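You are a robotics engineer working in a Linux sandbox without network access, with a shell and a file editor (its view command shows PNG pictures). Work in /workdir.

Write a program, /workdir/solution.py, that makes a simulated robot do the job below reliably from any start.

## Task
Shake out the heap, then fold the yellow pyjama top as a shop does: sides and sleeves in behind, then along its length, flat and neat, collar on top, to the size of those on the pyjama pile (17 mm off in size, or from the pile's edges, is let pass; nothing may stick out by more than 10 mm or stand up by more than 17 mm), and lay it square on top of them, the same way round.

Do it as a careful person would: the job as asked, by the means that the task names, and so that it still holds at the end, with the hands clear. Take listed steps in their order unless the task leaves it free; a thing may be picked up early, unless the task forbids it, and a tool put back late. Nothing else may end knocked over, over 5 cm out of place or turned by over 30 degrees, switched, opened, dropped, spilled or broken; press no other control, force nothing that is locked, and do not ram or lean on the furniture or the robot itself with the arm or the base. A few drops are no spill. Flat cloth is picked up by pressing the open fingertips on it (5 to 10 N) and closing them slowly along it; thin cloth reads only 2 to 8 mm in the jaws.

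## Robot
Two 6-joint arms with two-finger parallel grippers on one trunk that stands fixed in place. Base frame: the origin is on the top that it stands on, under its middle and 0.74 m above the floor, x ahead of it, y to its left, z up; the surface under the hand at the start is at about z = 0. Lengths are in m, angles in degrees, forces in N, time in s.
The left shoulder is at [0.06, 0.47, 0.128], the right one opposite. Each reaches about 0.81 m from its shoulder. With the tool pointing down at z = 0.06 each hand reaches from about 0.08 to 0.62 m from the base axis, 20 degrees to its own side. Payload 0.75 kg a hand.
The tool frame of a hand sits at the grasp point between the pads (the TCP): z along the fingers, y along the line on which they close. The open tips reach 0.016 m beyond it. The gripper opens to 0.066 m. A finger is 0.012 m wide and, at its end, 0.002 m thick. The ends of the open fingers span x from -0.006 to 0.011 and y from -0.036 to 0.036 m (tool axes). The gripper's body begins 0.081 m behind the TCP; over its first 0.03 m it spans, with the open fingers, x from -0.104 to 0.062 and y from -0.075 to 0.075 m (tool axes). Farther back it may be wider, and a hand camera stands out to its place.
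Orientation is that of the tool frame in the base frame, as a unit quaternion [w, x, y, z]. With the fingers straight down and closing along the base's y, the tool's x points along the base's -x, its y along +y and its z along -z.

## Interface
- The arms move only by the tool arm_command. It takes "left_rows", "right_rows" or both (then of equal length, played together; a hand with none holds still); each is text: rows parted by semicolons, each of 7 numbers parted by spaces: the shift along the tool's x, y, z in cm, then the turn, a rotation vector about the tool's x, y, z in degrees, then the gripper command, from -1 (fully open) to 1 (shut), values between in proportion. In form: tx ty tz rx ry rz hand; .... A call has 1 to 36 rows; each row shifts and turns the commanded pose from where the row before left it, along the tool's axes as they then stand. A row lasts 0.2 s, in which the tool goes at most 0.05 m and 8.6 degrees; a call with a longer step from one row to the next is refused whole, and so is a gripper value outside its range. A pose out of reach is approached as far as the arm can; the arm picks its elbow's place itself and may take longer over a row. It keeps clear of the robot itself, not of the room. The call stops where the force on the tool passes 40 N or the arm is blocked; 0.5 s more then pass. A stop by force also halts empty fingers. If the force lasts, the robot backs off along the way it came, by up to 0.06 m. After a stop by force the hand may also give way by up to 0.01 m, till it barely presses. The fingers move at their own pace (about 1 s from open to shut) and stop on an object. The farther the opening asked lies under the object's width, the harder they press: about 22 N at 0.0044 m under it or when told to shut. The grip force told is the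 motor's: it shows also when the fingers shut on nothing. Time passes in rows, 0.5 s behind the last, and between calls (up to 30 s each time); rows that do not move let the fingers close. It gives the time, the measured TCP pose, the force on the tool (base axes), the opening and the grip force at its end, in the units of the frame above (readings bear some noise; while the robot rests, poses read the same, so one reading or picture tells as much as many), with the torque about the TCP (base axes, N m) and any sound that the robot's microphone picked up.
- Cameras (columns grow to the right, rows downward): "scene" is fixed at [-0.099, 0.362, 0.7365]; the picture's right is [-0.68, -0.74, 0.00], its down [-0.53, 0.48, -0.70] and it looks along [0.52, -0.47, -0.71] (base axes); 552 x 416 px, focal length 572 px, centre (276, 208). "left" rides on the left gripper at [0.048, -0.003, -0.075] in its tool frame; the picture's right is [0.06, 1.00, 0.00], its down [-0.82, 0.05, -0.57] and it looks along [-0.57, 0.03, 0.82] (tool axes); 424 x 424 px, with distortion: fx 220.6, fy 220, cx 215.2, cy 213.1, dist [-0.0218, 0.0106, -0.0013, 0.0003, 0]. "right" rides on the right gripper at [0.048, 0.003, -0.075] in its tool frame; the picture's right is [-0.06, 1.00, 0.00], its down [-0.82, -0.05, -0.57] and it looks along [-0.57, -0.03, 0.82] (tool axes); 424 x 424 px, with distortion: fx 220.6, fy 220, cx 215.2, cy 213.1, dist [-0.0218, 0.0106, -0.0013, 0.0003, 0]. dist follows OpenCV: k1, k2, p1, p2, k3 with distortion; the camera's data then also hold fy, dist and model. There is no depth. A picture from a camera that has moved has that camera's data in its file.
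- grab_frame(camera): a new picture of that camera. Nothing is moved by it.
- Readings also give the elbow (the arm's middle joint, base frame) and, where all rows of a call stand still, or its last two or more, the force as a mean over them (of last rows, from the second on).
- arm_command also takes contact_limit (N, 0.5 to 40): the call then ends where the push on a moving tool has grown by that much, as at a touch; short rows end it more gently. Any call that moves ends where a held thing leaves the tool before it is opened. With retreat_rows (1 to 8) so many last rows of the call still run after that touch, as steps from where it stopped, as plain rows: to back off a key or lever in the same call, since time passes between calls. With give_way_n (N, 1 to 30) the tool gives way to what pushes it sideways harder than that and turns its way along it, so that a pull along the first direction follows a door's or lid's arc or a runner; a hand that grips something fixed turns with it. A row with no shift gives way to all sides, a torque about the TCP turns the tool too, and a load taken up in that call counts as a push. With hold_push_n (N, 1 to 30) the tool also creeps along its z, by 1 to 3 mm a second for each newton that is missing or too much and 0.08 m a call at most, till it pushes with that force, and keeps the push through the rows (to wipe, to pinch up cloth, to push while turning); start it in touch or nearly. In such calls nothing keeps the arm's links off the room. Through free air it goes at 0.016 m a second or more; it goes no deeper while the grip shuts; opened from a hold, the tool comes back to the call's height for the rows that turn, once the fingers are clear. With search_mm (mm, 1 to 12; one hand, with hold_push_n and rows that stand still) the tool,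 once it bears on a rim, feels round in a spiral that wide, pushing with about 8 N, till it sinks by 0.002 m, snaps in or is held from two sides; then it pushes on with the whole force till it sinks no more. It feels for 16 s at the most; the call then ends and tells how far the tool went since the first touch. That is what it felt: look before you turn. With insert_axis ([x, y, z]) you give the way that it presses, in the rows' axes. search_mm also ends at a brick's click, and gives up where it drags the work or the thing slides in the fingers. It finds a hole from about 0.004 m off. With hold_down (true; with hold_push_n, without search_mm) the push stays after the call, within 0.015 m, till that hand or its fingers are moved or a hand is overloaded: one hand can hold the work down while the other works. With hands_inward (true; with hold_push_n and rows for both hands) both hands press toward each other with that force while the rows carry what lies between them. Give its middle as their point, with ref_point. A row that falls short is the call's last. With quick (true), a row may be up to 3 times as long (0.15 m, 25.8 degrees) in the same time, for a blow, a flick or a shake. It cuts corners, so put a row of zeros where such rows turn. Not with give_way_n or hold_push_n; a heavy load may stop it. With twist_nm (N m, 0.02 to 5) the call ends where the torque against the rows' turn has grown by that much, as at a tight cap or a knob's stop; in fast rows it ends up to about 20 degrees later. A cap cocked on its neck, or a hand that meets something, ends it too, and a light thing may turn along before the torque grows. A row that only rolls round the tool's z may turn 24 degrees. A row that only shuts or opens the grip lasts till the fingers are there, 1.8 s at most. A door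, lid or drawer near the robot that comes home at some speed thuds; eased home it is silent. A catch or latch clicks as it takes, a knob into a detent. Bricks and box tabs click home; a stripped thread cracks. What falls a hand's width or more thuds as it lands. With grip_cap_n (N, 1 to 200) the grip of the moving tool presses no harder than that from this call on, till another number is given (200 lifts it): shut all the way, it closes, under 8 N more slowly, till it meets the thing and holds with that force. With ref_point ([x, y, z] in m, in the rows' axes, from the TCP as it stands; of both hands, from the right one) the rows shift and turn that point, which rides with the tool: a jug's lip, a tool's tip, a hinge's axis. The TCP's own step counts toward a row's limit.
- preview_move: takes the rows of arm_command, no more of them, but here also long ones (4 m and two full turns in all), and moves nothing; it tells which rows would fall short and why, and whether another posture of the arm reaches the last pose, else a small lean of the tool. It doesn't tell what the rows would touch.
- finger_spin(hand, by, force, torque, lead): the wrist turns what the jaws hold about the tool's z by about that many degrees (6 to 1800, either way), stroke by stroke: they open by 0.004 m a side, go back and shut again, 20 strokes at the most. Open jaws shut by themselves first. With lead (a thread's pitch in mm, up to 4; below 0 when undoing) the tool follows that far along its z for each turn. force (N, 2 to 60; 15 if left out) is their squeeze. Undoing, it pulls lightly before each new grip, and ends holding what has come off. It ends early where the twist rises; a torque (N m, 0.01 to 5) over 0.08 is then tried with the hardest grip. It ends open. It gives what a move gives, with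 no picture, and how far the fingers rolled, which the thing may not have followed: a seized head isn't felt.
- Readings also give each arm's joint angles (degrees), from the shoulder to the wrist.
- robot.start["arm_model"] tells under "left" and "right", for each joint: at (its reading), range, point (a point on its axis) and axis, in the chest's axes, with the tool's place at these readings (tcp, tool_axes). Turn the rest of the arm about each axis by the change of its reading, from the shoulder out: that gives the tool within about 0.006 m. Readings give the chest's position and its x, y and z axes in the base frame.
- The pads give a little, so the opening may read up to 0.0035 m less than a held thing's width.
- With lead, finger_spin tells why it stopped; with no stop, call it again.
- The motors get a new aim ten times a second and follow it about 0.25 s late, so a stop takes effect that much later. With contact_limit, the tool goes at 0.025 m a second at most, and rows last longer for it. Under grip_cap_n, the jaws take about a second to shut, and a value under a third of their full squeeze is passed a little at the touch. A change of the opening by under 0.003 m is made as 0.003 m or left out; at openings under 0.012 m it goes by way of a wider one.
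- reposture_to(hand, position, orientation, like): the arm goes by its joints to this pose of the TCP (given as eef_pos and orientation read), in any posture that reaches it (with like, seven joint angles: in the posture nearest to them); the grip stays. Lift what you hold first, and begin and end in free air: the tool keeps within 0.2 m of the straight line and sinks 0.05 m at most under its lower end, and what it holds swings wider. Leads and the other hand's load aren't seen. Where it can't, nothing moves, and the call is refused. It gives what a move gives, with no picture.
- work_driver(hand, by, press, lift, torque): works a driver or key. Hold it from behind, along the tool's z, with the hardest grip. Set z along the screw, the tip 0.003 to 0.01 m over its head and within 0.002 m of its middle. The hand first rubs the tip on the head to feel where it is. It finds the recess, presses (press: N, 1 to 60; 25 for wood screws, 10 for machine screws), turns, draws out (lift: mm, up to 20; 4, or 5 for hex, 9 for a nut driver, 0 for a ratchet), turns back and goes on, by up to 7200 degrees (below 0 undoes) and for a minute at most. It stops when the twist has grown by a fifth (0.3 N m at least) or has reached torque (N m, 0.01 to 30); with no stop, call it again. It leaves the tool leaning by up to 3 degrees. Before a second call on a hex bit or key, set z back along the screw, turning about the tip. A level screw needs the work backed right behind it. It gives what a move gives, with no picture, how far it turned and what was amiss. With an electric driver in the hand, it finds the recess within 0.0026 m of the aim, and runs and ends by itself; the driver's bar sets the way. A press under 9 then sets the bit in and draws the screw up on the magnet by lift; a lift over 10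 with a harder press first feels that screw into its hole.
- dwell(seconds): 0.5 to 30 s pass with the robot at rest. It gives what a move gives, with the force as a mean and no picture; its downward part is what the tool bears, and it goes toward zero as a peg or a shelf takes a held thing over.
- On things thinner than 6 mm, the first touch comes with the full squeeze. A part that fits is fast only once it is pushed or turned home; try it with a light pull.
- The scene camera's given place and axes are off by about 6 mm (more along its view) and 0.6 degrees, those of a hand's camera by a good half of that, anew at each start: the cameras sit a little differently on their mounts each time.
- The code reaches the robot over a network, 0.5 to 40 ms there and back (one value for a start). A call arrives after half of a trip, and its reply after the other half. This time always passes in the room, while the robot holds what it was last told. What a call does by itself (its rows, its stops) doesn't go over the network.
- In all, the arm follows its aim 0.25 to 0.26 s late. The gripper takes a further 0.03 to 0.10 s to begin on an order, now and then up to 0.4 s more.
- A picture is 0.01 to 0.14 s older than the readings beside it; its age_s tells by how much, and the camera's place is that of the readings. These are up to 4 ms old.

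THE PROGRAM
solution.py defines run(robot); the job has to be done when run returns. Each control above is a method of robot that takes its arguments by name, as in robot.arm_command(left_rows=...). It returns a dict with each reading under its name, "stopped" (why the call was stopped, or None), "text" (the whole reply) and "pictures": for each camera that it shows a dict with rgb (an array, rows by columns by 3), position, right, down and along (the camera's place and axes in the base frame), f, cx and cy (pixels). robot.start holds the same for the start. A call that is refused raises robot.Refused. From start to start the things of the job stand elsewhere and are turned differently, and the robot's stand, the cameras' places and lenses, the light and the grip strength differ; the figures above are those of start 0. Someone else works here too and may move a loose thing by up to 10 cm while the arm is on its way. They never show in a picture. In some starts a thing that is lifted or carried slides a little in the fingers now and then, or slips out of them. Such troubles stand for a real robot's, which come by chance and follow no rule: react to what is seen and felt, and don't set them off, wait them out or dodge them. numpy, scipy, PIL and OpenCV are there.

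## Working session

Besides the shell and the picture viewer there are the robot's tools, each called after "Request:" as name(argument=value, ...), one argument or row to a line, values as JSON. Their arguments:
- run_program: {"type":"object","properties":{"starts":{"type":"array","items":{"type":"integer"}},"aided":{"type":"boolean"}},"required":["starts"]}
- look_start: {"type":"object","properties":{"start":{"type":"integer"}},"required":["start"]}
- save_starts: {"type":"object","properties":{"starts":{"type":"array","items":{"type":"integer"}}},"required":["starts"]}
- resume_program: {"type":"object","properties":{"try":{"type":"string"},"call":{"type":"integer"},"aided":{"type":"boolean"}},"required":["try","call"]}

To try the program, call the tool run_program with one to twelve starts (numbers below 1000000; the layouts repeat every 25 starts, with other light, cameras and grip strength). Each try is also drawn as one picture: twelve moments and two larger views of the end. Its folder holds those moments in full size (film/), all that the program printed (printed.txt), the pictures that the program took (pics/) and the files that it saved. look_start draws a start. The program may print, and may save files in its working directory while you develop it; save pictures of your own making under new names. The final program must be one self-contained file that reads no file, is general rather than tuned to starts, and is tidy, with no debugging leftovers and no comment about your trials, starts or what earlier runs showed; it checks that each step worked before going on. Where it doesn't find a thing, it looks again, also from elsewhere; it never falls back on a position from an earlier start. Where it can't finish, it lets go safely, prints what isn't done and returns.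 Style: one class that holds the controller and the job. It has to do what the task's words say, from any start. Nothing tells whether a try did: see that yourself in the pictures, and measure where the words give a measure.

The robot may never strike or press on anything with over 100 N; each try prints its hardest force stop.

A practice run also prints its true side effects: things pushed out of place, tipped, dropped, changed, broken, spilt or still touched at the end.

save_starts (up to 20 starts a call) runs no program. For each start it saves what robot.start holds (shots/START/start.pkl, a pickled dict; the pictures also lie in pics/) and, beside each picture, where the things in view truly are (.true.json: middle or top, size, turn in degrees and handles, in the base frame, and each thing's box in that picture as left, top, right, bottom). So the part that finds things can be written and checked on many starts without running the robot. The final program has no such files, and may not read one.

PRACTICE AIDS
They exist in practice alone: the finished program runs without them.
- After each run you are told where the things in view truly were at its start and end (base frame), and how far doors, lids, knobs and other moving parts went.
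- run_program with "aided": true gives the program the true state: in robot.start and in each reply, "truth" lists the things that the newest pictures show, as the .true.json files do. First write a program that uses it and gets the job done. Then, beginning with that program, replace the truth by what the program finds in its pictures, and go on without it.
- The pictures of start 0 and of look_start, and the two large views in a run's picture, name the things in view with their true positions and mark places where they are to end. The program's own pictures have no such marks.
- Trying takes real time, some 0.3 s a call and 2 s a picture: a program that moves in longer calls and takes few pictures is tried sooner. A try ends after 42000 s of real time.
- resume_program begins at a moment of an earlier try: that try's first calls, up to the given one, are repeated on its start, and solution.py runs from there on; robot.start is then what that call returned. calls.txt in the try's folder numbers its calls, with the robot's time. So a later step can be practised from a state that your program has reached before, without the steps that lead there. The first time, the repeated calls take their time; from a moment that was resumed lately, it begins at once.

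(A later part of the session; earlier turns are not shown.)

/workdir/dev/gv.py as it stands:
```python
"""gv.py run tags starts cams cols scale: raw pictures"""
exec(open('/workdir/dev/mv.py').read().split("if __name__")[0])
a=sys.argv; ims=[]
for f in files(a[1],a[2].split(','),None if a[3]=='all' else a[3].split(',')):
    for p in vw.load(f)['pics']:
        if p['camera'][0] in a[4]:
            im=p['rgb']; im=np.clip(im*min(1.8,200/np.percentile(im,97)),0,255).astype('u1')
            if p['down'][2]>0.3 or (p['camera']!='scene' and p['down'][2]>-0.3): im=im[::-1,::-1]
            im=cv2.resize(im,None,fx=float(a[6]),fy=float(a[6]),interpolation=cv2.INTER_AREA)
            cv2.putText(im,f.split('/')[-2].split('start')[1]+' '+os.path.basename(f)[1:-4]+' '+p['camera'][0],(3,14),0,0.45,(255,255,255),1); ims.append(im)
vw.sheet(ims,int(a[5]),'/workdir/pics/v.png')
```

View /workdir/pics/v.png

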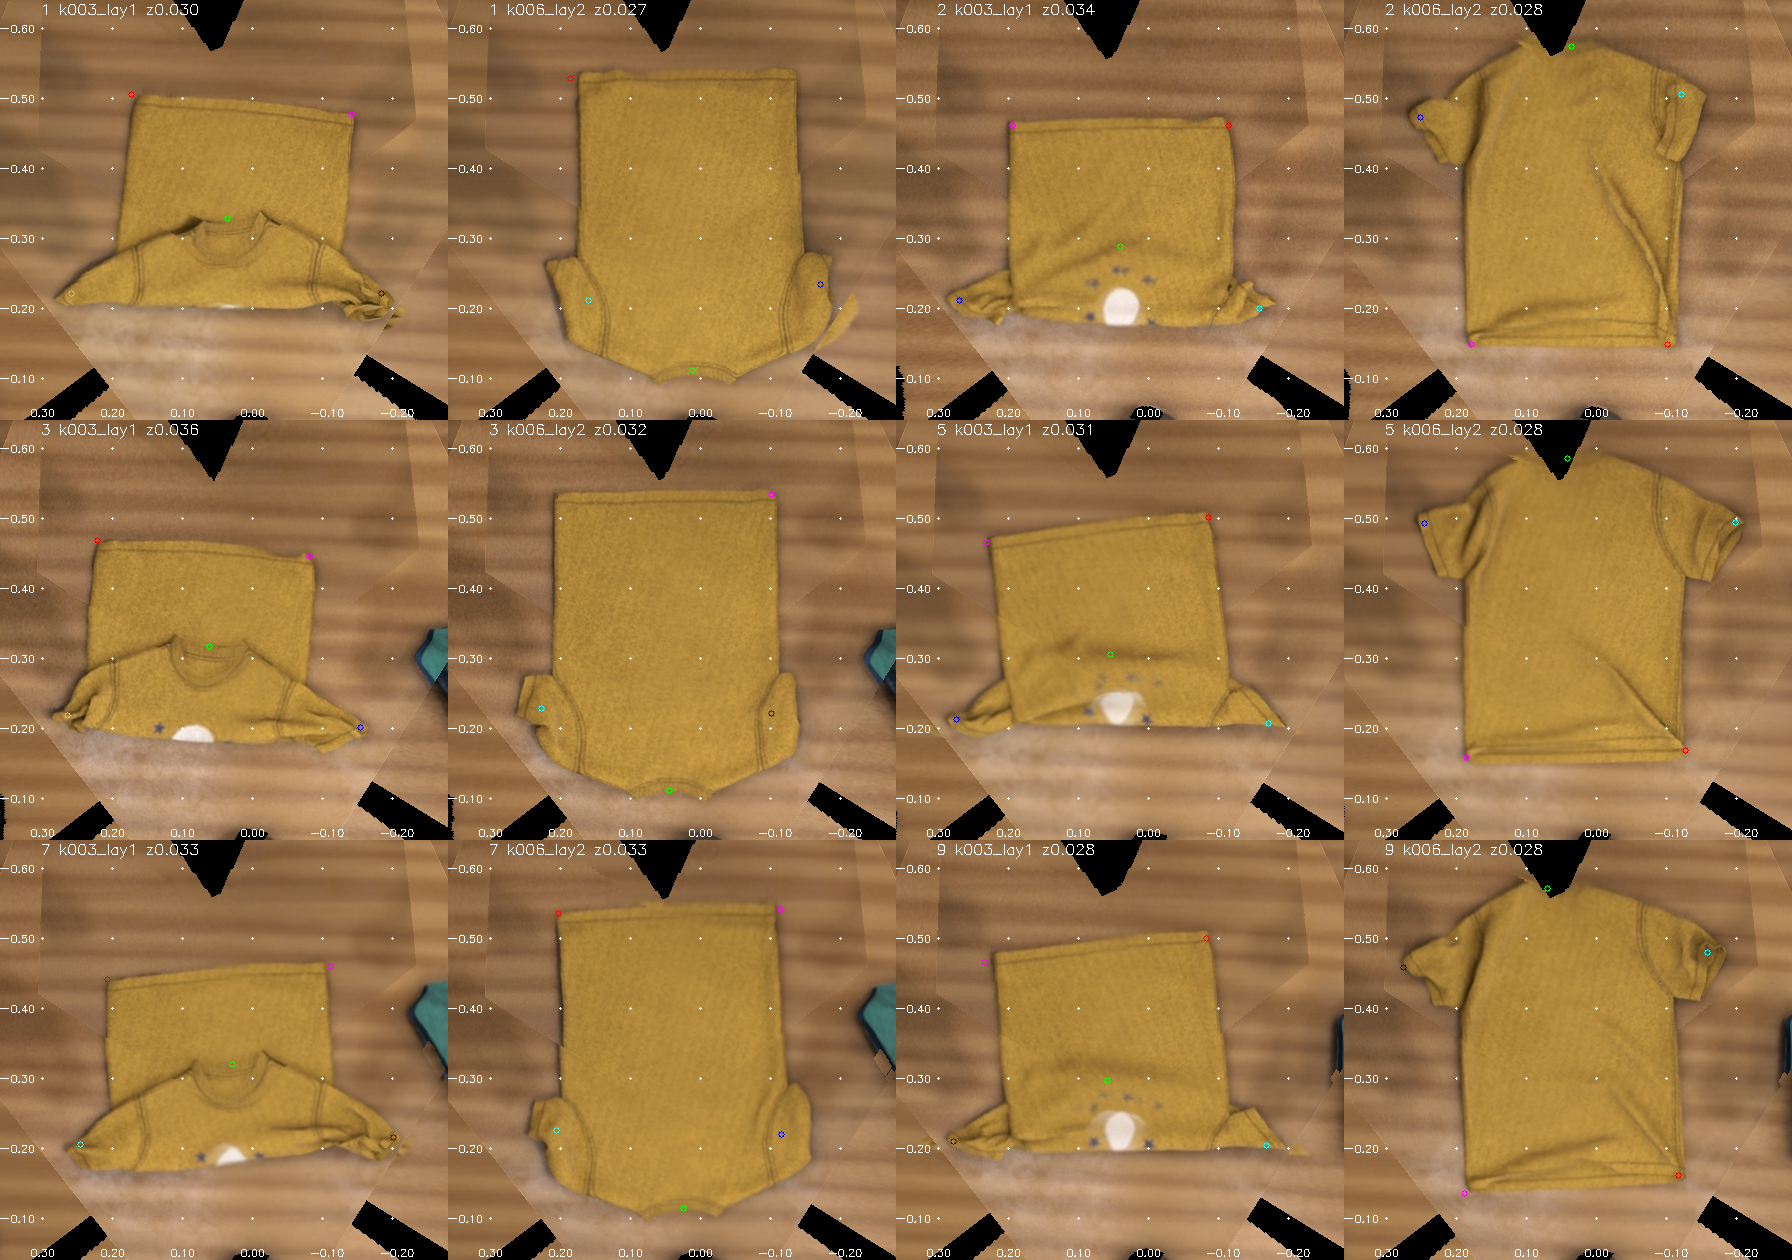

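```bash
cd /workdir; for s in 1 3 7 2 5 9 8 11 6 10; do echo "start $s"; grep KEEP runs/009_start$s/log.txt | grep -E "lay1|lay2|side" | sed -E "s/.*KEEP [0-9]+ ([a-z0-9-]+) .*'lies_open': ([^,}]*).*/  \1 \2/" | tr '\n' ' '; echo; done; grep "KEEP 6" runs/009_start5/log.txt; grep -c . runs/009_start5/log.txt; sed -n 40,90p runs/009_start5/log.txt | cut -c1-230
```

```text
start 1
  lay1 0.68   lay2 0.94 
start 3
  lay1 0.64   lay2 0.92   side1 0.59 
start 7
  lay1 0.65   lay2 0.93 
start 2
  lay1 0.68   lay2 0.9 
start 5
  lay1 0.67   lay2 0.96 
start 9
  lay1 0.69   lay2 0.94   side1 0.79 
start 8
  lay1 0.67   lay2 0.93   side1 0.75 
start 11
  lay1 0.67   lay2 0.97 
start 6
  lay1 0.64   lay2 0.93 
start 10
  lay1 0.65   lay2 0.96 
[119.9 519 #103] KEEP 6 lay2 {'centre': [0.384, 0.035, 0.004], 'corners': [[0.154, 0.183, 0.003], [0.161, -0.123, 0.004], [0.495, -0.2, 0.004], [0.501, 0.254, 0.009]], 'top_z': 0.028, 'own_corners': [[0.169, -0.127, 0.01], [0.159, 0.186, 0.01], [0.493, 0.246, 0.013], [0.495, -0.198, 0.012]], 'lies_open': 0.96, 'neck': [0.586, 0.042, 0.002]}
92
[66.7 83 #70] ends [array([0.232, 0.144]), array([ 0.356, -0.054])] {'left': array([ 0.1081, -0.9941,  0.    ]), 'right': array([-0.5326,  0.8464,  0.    ])}
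[70.8 87 #71]    15  l [0.235 0.122 0.136] e[1. 0. 6.] F[-0.1, -0.4, 1.7] g0.0422 r [ 0.343 -0.037  0.134] e[-1. -1.  4.] F[-4.0, -4.1, -1.2] g0.0422 
[72.1 96 #72]    4  l [0.236 0.121 0.009] e[ 2. -1.  6.] F[0.3, -1.4, 1.5] g0.0422 r [ 0.35  -0.034  0.013] e[ 5.  2. 10.] F[1.8, 0.7, 2.1] g0.0422 
[78.8 258 #73]    7 {'hold_push_n': 7.0} l [0.236 0.119 0.007] e[ 2. -3.  4.] F[-1.7, -0.6, 8.3] g0.0065 r [ 0.347 -0.029  0.011] e[2. 7. 8.] F[0.2, 1.6, 8.2] g0.0046 
[81.7 310 #74]    12  l [0.377 0.223 0.45 ] e[-3.  3.  0.] F[-4.5, 2.9, -5.7] g0.0061 r [ 0.375 -0.144  0.446] e[-6. -4. -4.] F[-4.2, -1.7, -6.0] g0.0042 
[84.2 334 #75]    1 {'contact_limit': 8} l [0.384 0.262 0.444] e[ 4. -3. -6.] F[3.6, -2.6, 1.6] g0.0061 r [ 0.381 -0.183  0.441] e[ 1.  2. -9.] F[-1.8, 0.6, -4.8] g0.0042 
[85.7 349 #76]    5 {'quick': True} l [0.378 0.263 0.446] e[-1.  3. -4.] F[-2.7, 2.0, -5.5] g0.0061 r [ 0.377 -0.186  0.444] e[-3. -6. -6.] F[-2.6, 0.9, -2.7] g0.0042 
[89.8 391 #77]    18  l [0.214 0.257 0.024] e[ 3. -3.  4.] F[0.4, 0.4, 1.2] g0.0049 r [ 0.215 -0.175  0.024] e[5. 5. 4.] F[0.8, 0.5, 2.7] g0.0038 
[91.8 401 #78]    5  l [0.21  0.291 0.13 ] e[ -0.   1. -10.] F[-0.2, 0.1, -2.8] g0.035 r [ 0.208 -0.209  0.128] e[ -2.   1. -12.] F[-0.7, 0.3, -2.6] g0.035 
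[96.1 404 #79]    19  l [0.24  0.218 0.378] e[-0.  4. -1.] F[-1.5, 2.6, -3.9] g0.0657 r [ 0.237 -0.146  0.375] e[-1. -2. -1.] F[-1.6, -4.5, -5.4] g0.0657 
[97.5 405 #82]    4  l [0.393 0.206 0.387] e[-2.  4.  1.] F[-2.7, 1.6, -3.3] g0.0657 r [ 0.378 -0.137  0.382] e[-3. -2.  1.] F[-4.0, -2.5, -4.4] g0.0657 
[97.5 406 #84] KEEP 3 lay1 {'centre': [0.299, 0.053, 0.009], 'corners': [[0.202, 0.276, 0.019], [0.199, -0.193, 0.009], [0.501, -0.085, 0.002], [0.466, 0.231, 0.007]], 'top_z': 0.031, 'own_corners': [[0.501, -0.085, 0.002], [0.466
[97.5 406 #84] end {'middle': array([0.495 , 0.0706, 0.    ]), 'heading': -173.2766732398013, 'width': 0.3198528281495237, 'fit': 0.99669313} 0.002116
[100.3 407 #85]    8  l [0.475 0.212 0.135] e[2. 1. 4.] F[1.0, -1.0, 0.5] g0.0399 r [ 0.506 -0.071  0.129] e[-0. -0. -1.] F[-7.3, -6.3, -2.5] g0.0399 
[101.7 411 #86]    4  l [0.475 0.211 0.009] e[2. 0. 6.] F[0.8, -1.2, 2.3] g0.0395 r [ 0.509 -0.07   0.012] e[3. 1. 9.] F[2.4, 0.9, 10.3] g0.0403 
[104.2 434 #87]    10 {'hold_push_n': 7.0} l [0.458 0.21  0.008] e[5. 1. 5.] F[6.0, -3.0, 8.7] g0.0019 r [ 0.492 -0.072  0.012] e[5. 2. 9.] F[7.8, 5.4, 9.3] g0.0019 
[106.9 454 #88]    11  l [0.448 0.17  0.48 ] e[-2.  3. -0.] F[-3.4, 2.3, -6.4] g0.0019 r [ 0.454 -0.113  0.462] e[  4.   3. -17.] F[-0.1, 0.3, -3.1] g0.0015 
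[106.9 456 #91] KEEP 4 g_hang {'centre': [0.472, 0.044, 0.238], 'corners': [[0.466, 0.213, 0.096], [0.453, -0.117, 0.458], [0.546, -0.124, 0.12], [0.507, 0.198, 0.14]], 'top_z': 0.482, 'own_corners': [[0.46, -0.118, 0.448], [0.447
[108.5 466 #92]    5 {'quick': True} l [0.444 0.168 0.479] e[-6.  1. -1.] F[-3.7, 3.2, -4.8] g0.0019 r [ 0.443 -0.119  0.482] e[-7. -2.  2.] F[0.4, 0.7, 2.1] g0.0015 
[114.2 505 #93]    26  l [0.165 0.165 0.017] e[ 5. -2.  9.] F[-0.1, 0.5, 1.8] g0.0019 r [ 0.164 -0.113  0.015] e[4. 4. 6.] F[0.6, 0.7, 2.8] g0.0015 
[114.2 506 #96] KEEP 5 g_down {'centre': [0.384, 0.035, 0.005], 'corners': [[0.161, 0.186, 0.008], [0.161, -0.125, 0.004], [0.495, -0.2, 0.004], [0.501, 0.254, 0.009]], 'top_z': 0.028, 'own_corners': [[0.161, -0.125, 0.004], [0.16
[116.1 516 #97]    5  l [0.14  0.169 0.123] e[-0.  2. -5.] F[1.3, 0.2, -1.8] g0.035 r [ 0.14  -0.119  0.116] e[ -0.  -2. -11.] F[-0.4, -0.3, -2.1] g0.0346 
[118.4 517 #98]    7  l [0.24  0.218 0.384] e[0. 4. 5.] F[-2.5, 1.9, -5.0] g0.0657 r [ 0.236 -0.147  0.377] e[-2. -2.  1.] F[-3.5, -3.9, -6.0] g0.0657 
[119.9 518 #101]    4  l [0.393 0.203 0.389] e[-1.  1.  3.] F[-2.9, 1.1, -2.3] g0.0657 r [ 0.378 -0.138  0.382] e[-3. -4.  1.] F[-5.0, -3.8, -5.5] g0.0657 
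[119.9 519 #103] KEEP 6 lay2 {'centre': [0.384, 0.035, 0.004], 'corners': [[0.154, 0.183, 0.003], [0.161, -0.123, 0.004], [0.495, -0.2, 0.004], [0.501, 0.254, 0.009]], 'top_z': 0.028, 'own_corners': [[0.169, -0.127, 0.01], [0.159,
[119.9 519 #103] end {'middle': array([0.1513, 0.0323, 0.    ]), 'heading': 0.5578434085690844, 'width': 0.31282261213571766, 'fit': 0.9960976, 'length': 0.4524061423620098} 0.0
[121.7 520 #104]    5  l [0.33  0.322 0.328] e[ 2.  2. -0.] F[3.6, 0.2, 2.2] g0.0657 r [ 0.333 -0.32   0.323] e[ 4. -1. -5.] F[4.1, 0.0, 1.9] g0.0657 
[121.7 520 #104] cuff [0.3438 0.2104] [0.3424 0.225 ]
[123.6 521 #105]    7  l [0.48  0.247 0.135] e[-4.  1.  4.] F[-3.6, 2.5, -0.7] g0.0399 
[125.1 524 #106]    4  l [0.486 0.246 0.012] e[1. 0. 8.] F[0.7, 0.1, 1.3] g0.0399 
[127.7 544 #107]    10 {'hold_push_n': 7.0} l [0.488 0.23  0.009] e[3. 4. 6.] F[-4.2, 4.7, 8.0] g0.003 
[127.7 545 #110] KEEP 7 g_s_held {'centre': [0.384, 0.035, 0.004], 'corners': [[0.154, 0.183, 0.003], [0.161, -0.123, 0.004], [0.495, -0.2, 0.004], [0.505, 0.237, 0.013]], 'top_z': 0.026, 'own_corners': [[0.169, -0.127, 0.01], [0.
[131.1 571 #111]    13  l [0.496 0.008 0.015] e[2. 3. 3.] F[-1.0, 2.6, 3.5] g0.0027 
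[131.1 573 #114] KEEP 8 g_s_put {'centre': [0.392, 0.011, 0.006], 'corners': [[0.158, -0.115, 0.005], [0.486, -0.208, 0.002], [0.594, 0.095, 0.002], [0.203, 0.186, 0.018]], 'top_z': 0.031, 'own_corners': [[0.166, -0.118, 0.012], [
[133.0 589 #115]    5  l [ 0.495 -0.001  0.106] e[  1.   3. -25.] F[2.6, -2.7, -1.0] g0.035 
[133.0 591 #118] KEEP 9 g_s_free {'centre': [0.392, 0.014, 0.006], 'corners': [[0.159, -0.115, 0.006], [0.484, -0.205, 0.002], [0.596, 0.097, 0.002], [0.202, 0.188, 0.01]], 'top_z': 0.03, 'own_corners': [[0.166, -0.117, 0.012], [0
[135.4 592 #119]    9  l [0.174 0.184 0.124] e[ 4. -3. -6.] F[1.8, -2.5, 0.0] g0.0399 
[136.7 592 #120]    4  l [0.173 0.187 0.006] e[3. 0. 3.] F[0.8, -0.3, 1.4] g0.0399 
[139.2 594 #121]    10 {'hold_push_n': 7.0} l [0.174 0.174 0.004] e[4. 7. 1.] F[-1.1, 12.7, 13.2] g0.0 
[139.2 595 #124] KEEP 10 g_missed {'centre': [0.392, 0.014, 0.006], 'corners': [[0.159, -0.115, 0.006], [0.484, -0.205, 0.002], [0.596, 0.097, 0.002], [0.202, 0.188, 0.01]], 'top_z': 0.03, 'own_corners': [[0.166, -0.117, 0.012], [
[139.2 595 #124] Traceback (most recent call last):
  File "solution.py", line 898, in run
    job.work()
    ~~~~~~~~^^
  File "solution.py", line 837, in work
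    self.fold_side(end, side)
    ~~~~~~~~~~~~~~^^^^^^^^^^^
  File "solution.py", line 754, in fold_side
    R = self.flip_point(hand, end, length, aside, side, part)
  File "solution.py", line 737, in flip_point
    self.glance("missed"); raise RuntimeError("NOT HELD")
```

```bash
cd /workdir; python3 dev/gv.py 009 g_hang,g_down 1,3,5,9 slr 6 0.7
```

```text
(no output)
```

View /workdir/pics/v.png

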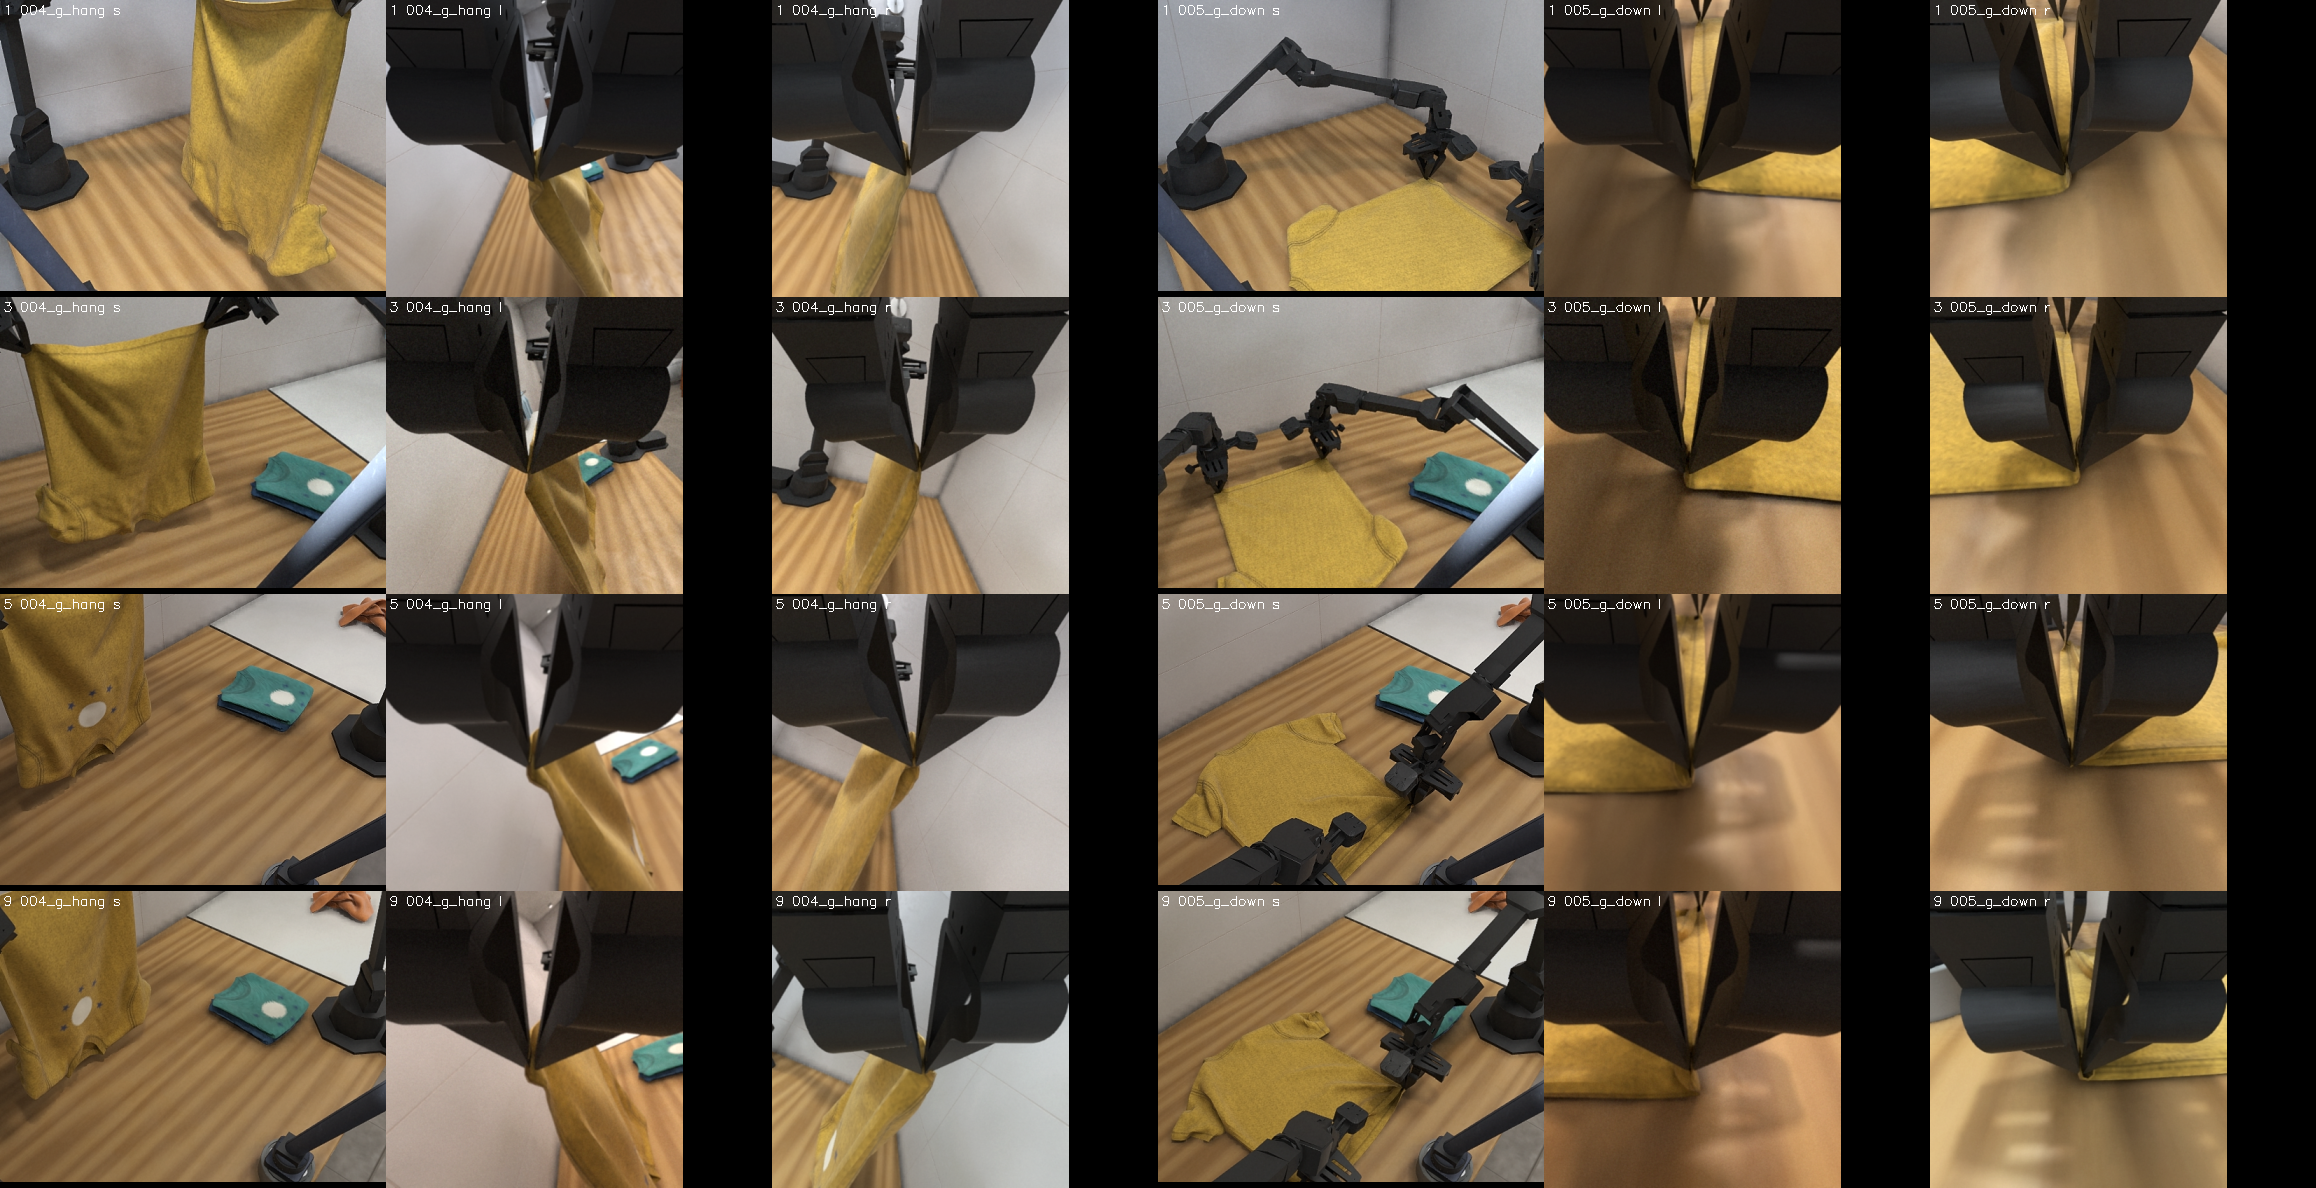

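```bash
cd /workdir; python3 dev/mv.py 009 side1 8,9 2 2.0; cp pics/v.png pics/v1.png; python3 dev/gv.py 009 g_s_put,g_s_free,g_c_put,g_missed 9,8 s 4 0.9
```

```text
(no output)
```

View /workdir/pics/v1.png

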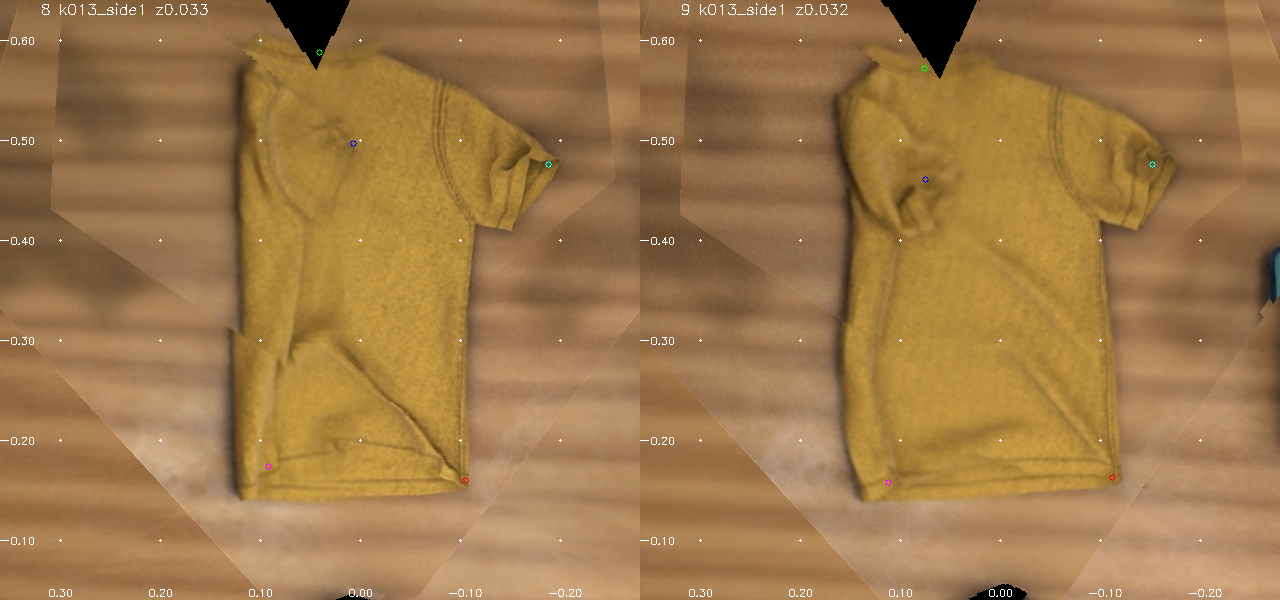

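View /workdir/pics/v.png

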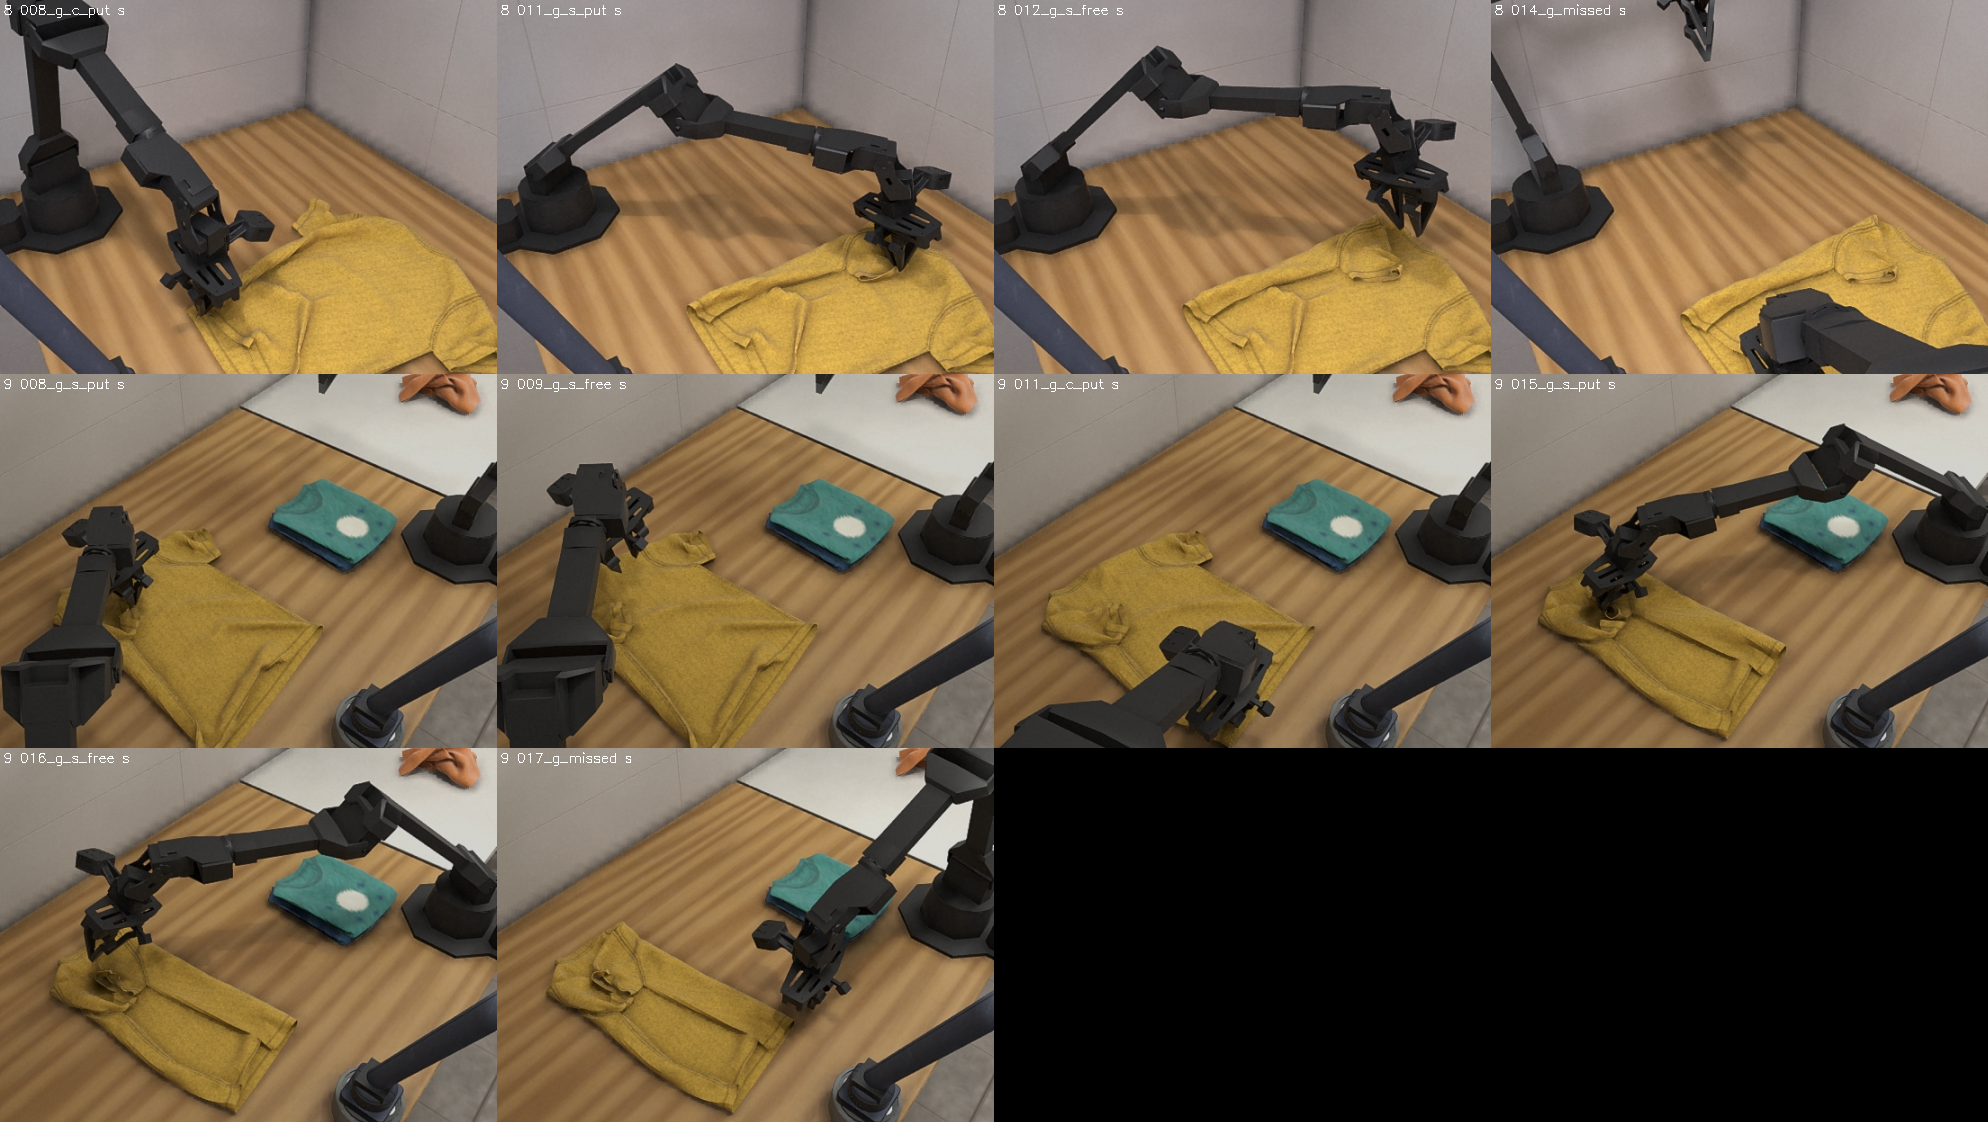

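```bash
cd /workdir; for s in 0 4 1 3 6 7 10; do grep -E "ends|hold_push" runs/009_start$s/log.txt | head -2 | cut -c1-220; done; python3 dev/mv.py 009 heap 0,4,1,2,5,8 3 3.0 "(0.16,0.44,-0.11,0.21)"
```

```text
[68.5 86 #70] ends [array([0.222, 0.154]), array([ 0.346, -0.056])] {'left': array([ 0.5401, -0.8416,  0.    ]), 'right': array([-0.0347,  0.9994,  0.    ])}
[78.1 177 #73]    7 {'hold_push_n': 7.0} l [0.236 0.132 0.005] e[ 2. -3.  2.] F[-1.4, 0.3, 6.7] g0.0042 r [ 0.344 -0.025  0.008] e[-1. 10.  5.] F[-2.8, -1.9, 9.8] g0.0048 
[66.8 86 #70] ends [array([0.212, 0.156]), array([ 0.334, -0.054])] {'left': array([ 0.5146, -0.8574,  0.    ]), 'right': array([-0.0866,  0.9962,  0.    ])}
[76.5 179 #73]    7 {'hold_push_n': 7.0} l [0.226 0.132 0.005] e[ 3. -4.  2.] F[-0.4, -0.9, 11.5] g0.004 r [ 0.332 -0.022  0.004] e[-0. 11.  1.] F[-2.0, -3.9, 10.0] g0.0048 
[68.4 85 #70] ends [array([0.214, 0.15 ]), array([ 0.34, -0.05])] {'left': array([ 0.4589, -0.8885,  0.    ]), 'right': array([-0.1449,  0.9894,  0.    ])}
[81.2 277 #73]    7 {'hold_push_n': 7.0} l [0.226 0.125 0.008] e[ 2. -5.  5.] F[-1.7, 0.4, 7.9] g0.0047 r [ 0.338 -0.021  0.009] e[0. 8. 7.] F[-2.4, -3.7, 8.5] g0.0044 
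[68.7 86 #70] ends [array([0.216, 0.152]), array([ 0.342, -0.054])] {'left': array([ 0.5327, -0.8463,  0.    ]), 'right': array([-0.1367,  0.9906,  0.    ])}
[81.7 294 #73]    7 {'hold_push_n': 7.0} l [0.23  0.129 0.004] e[ 2. -4.  1.] F[-1.6, -0.7, 8.7] g0.0041 r [ 0.34  -0.03   0.005] e[1. 3. 3.] F[-3.1, -4.4, 8.7] g0.0054 
[68.3 85 #70] ends [array([0.216, 0.156]), array([ 0.346, -0.05 ])] {'left': array([ 0.5511, -0.8344,  0.    ]), 'right': array([-0.2392,  0.971 ,  0.    ])}
[80.9 280 #73]    7 {'hold_push_n': 7.0} l [0.23  0.131 0.004] e[ 2. -6.  1.] F[-1.2, -1.2, 8.5] g0.0055 r [ 0.339 -0.021  0.002] e[-2.  9. -1.] F[-3.1, -2.7, 8.7] g0.0044 
[66.0 77 #70] ends [array([0.216, 0.154]), array([ 0.348, -0.036])] {'left': array([ 0.4854, -0.8743,  0.    ]), 'right': array([-0.2839,  0.9588,  0.    ])}
[75.2 168 #73]    7 {'hold_push_n': 7.0} l [0.23  0.131 0.009] e[ 3. -4.  6.] F[-1.9, -1.0, 8.1] g0.004 r [ 0.341 -0.007  0.011] e[-1.  8.  8.] F[-2.8, -3.7, 8.6] g0.0046 
[68.3 85 #70] ends [array([0.212, 0.156]), array([ 0.338, -0.054])] {'left': array([ 0.5074, -0.8617,  0.    ]), 'right': array([-0.1768,  0.9843,  0.    ])}
[80.9 305 #73]    7 {'hold_push_n': 7.0} l [0.226 0.132 0.004] e[ 2. -5.  1.] F[-1.1, -1.7, 9.0] g0.0047 r [ 0.333 -0.023  0.004] e[-1. 10.  1.] F[-2.8, -3.0, 8.4] g0.0044 
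```

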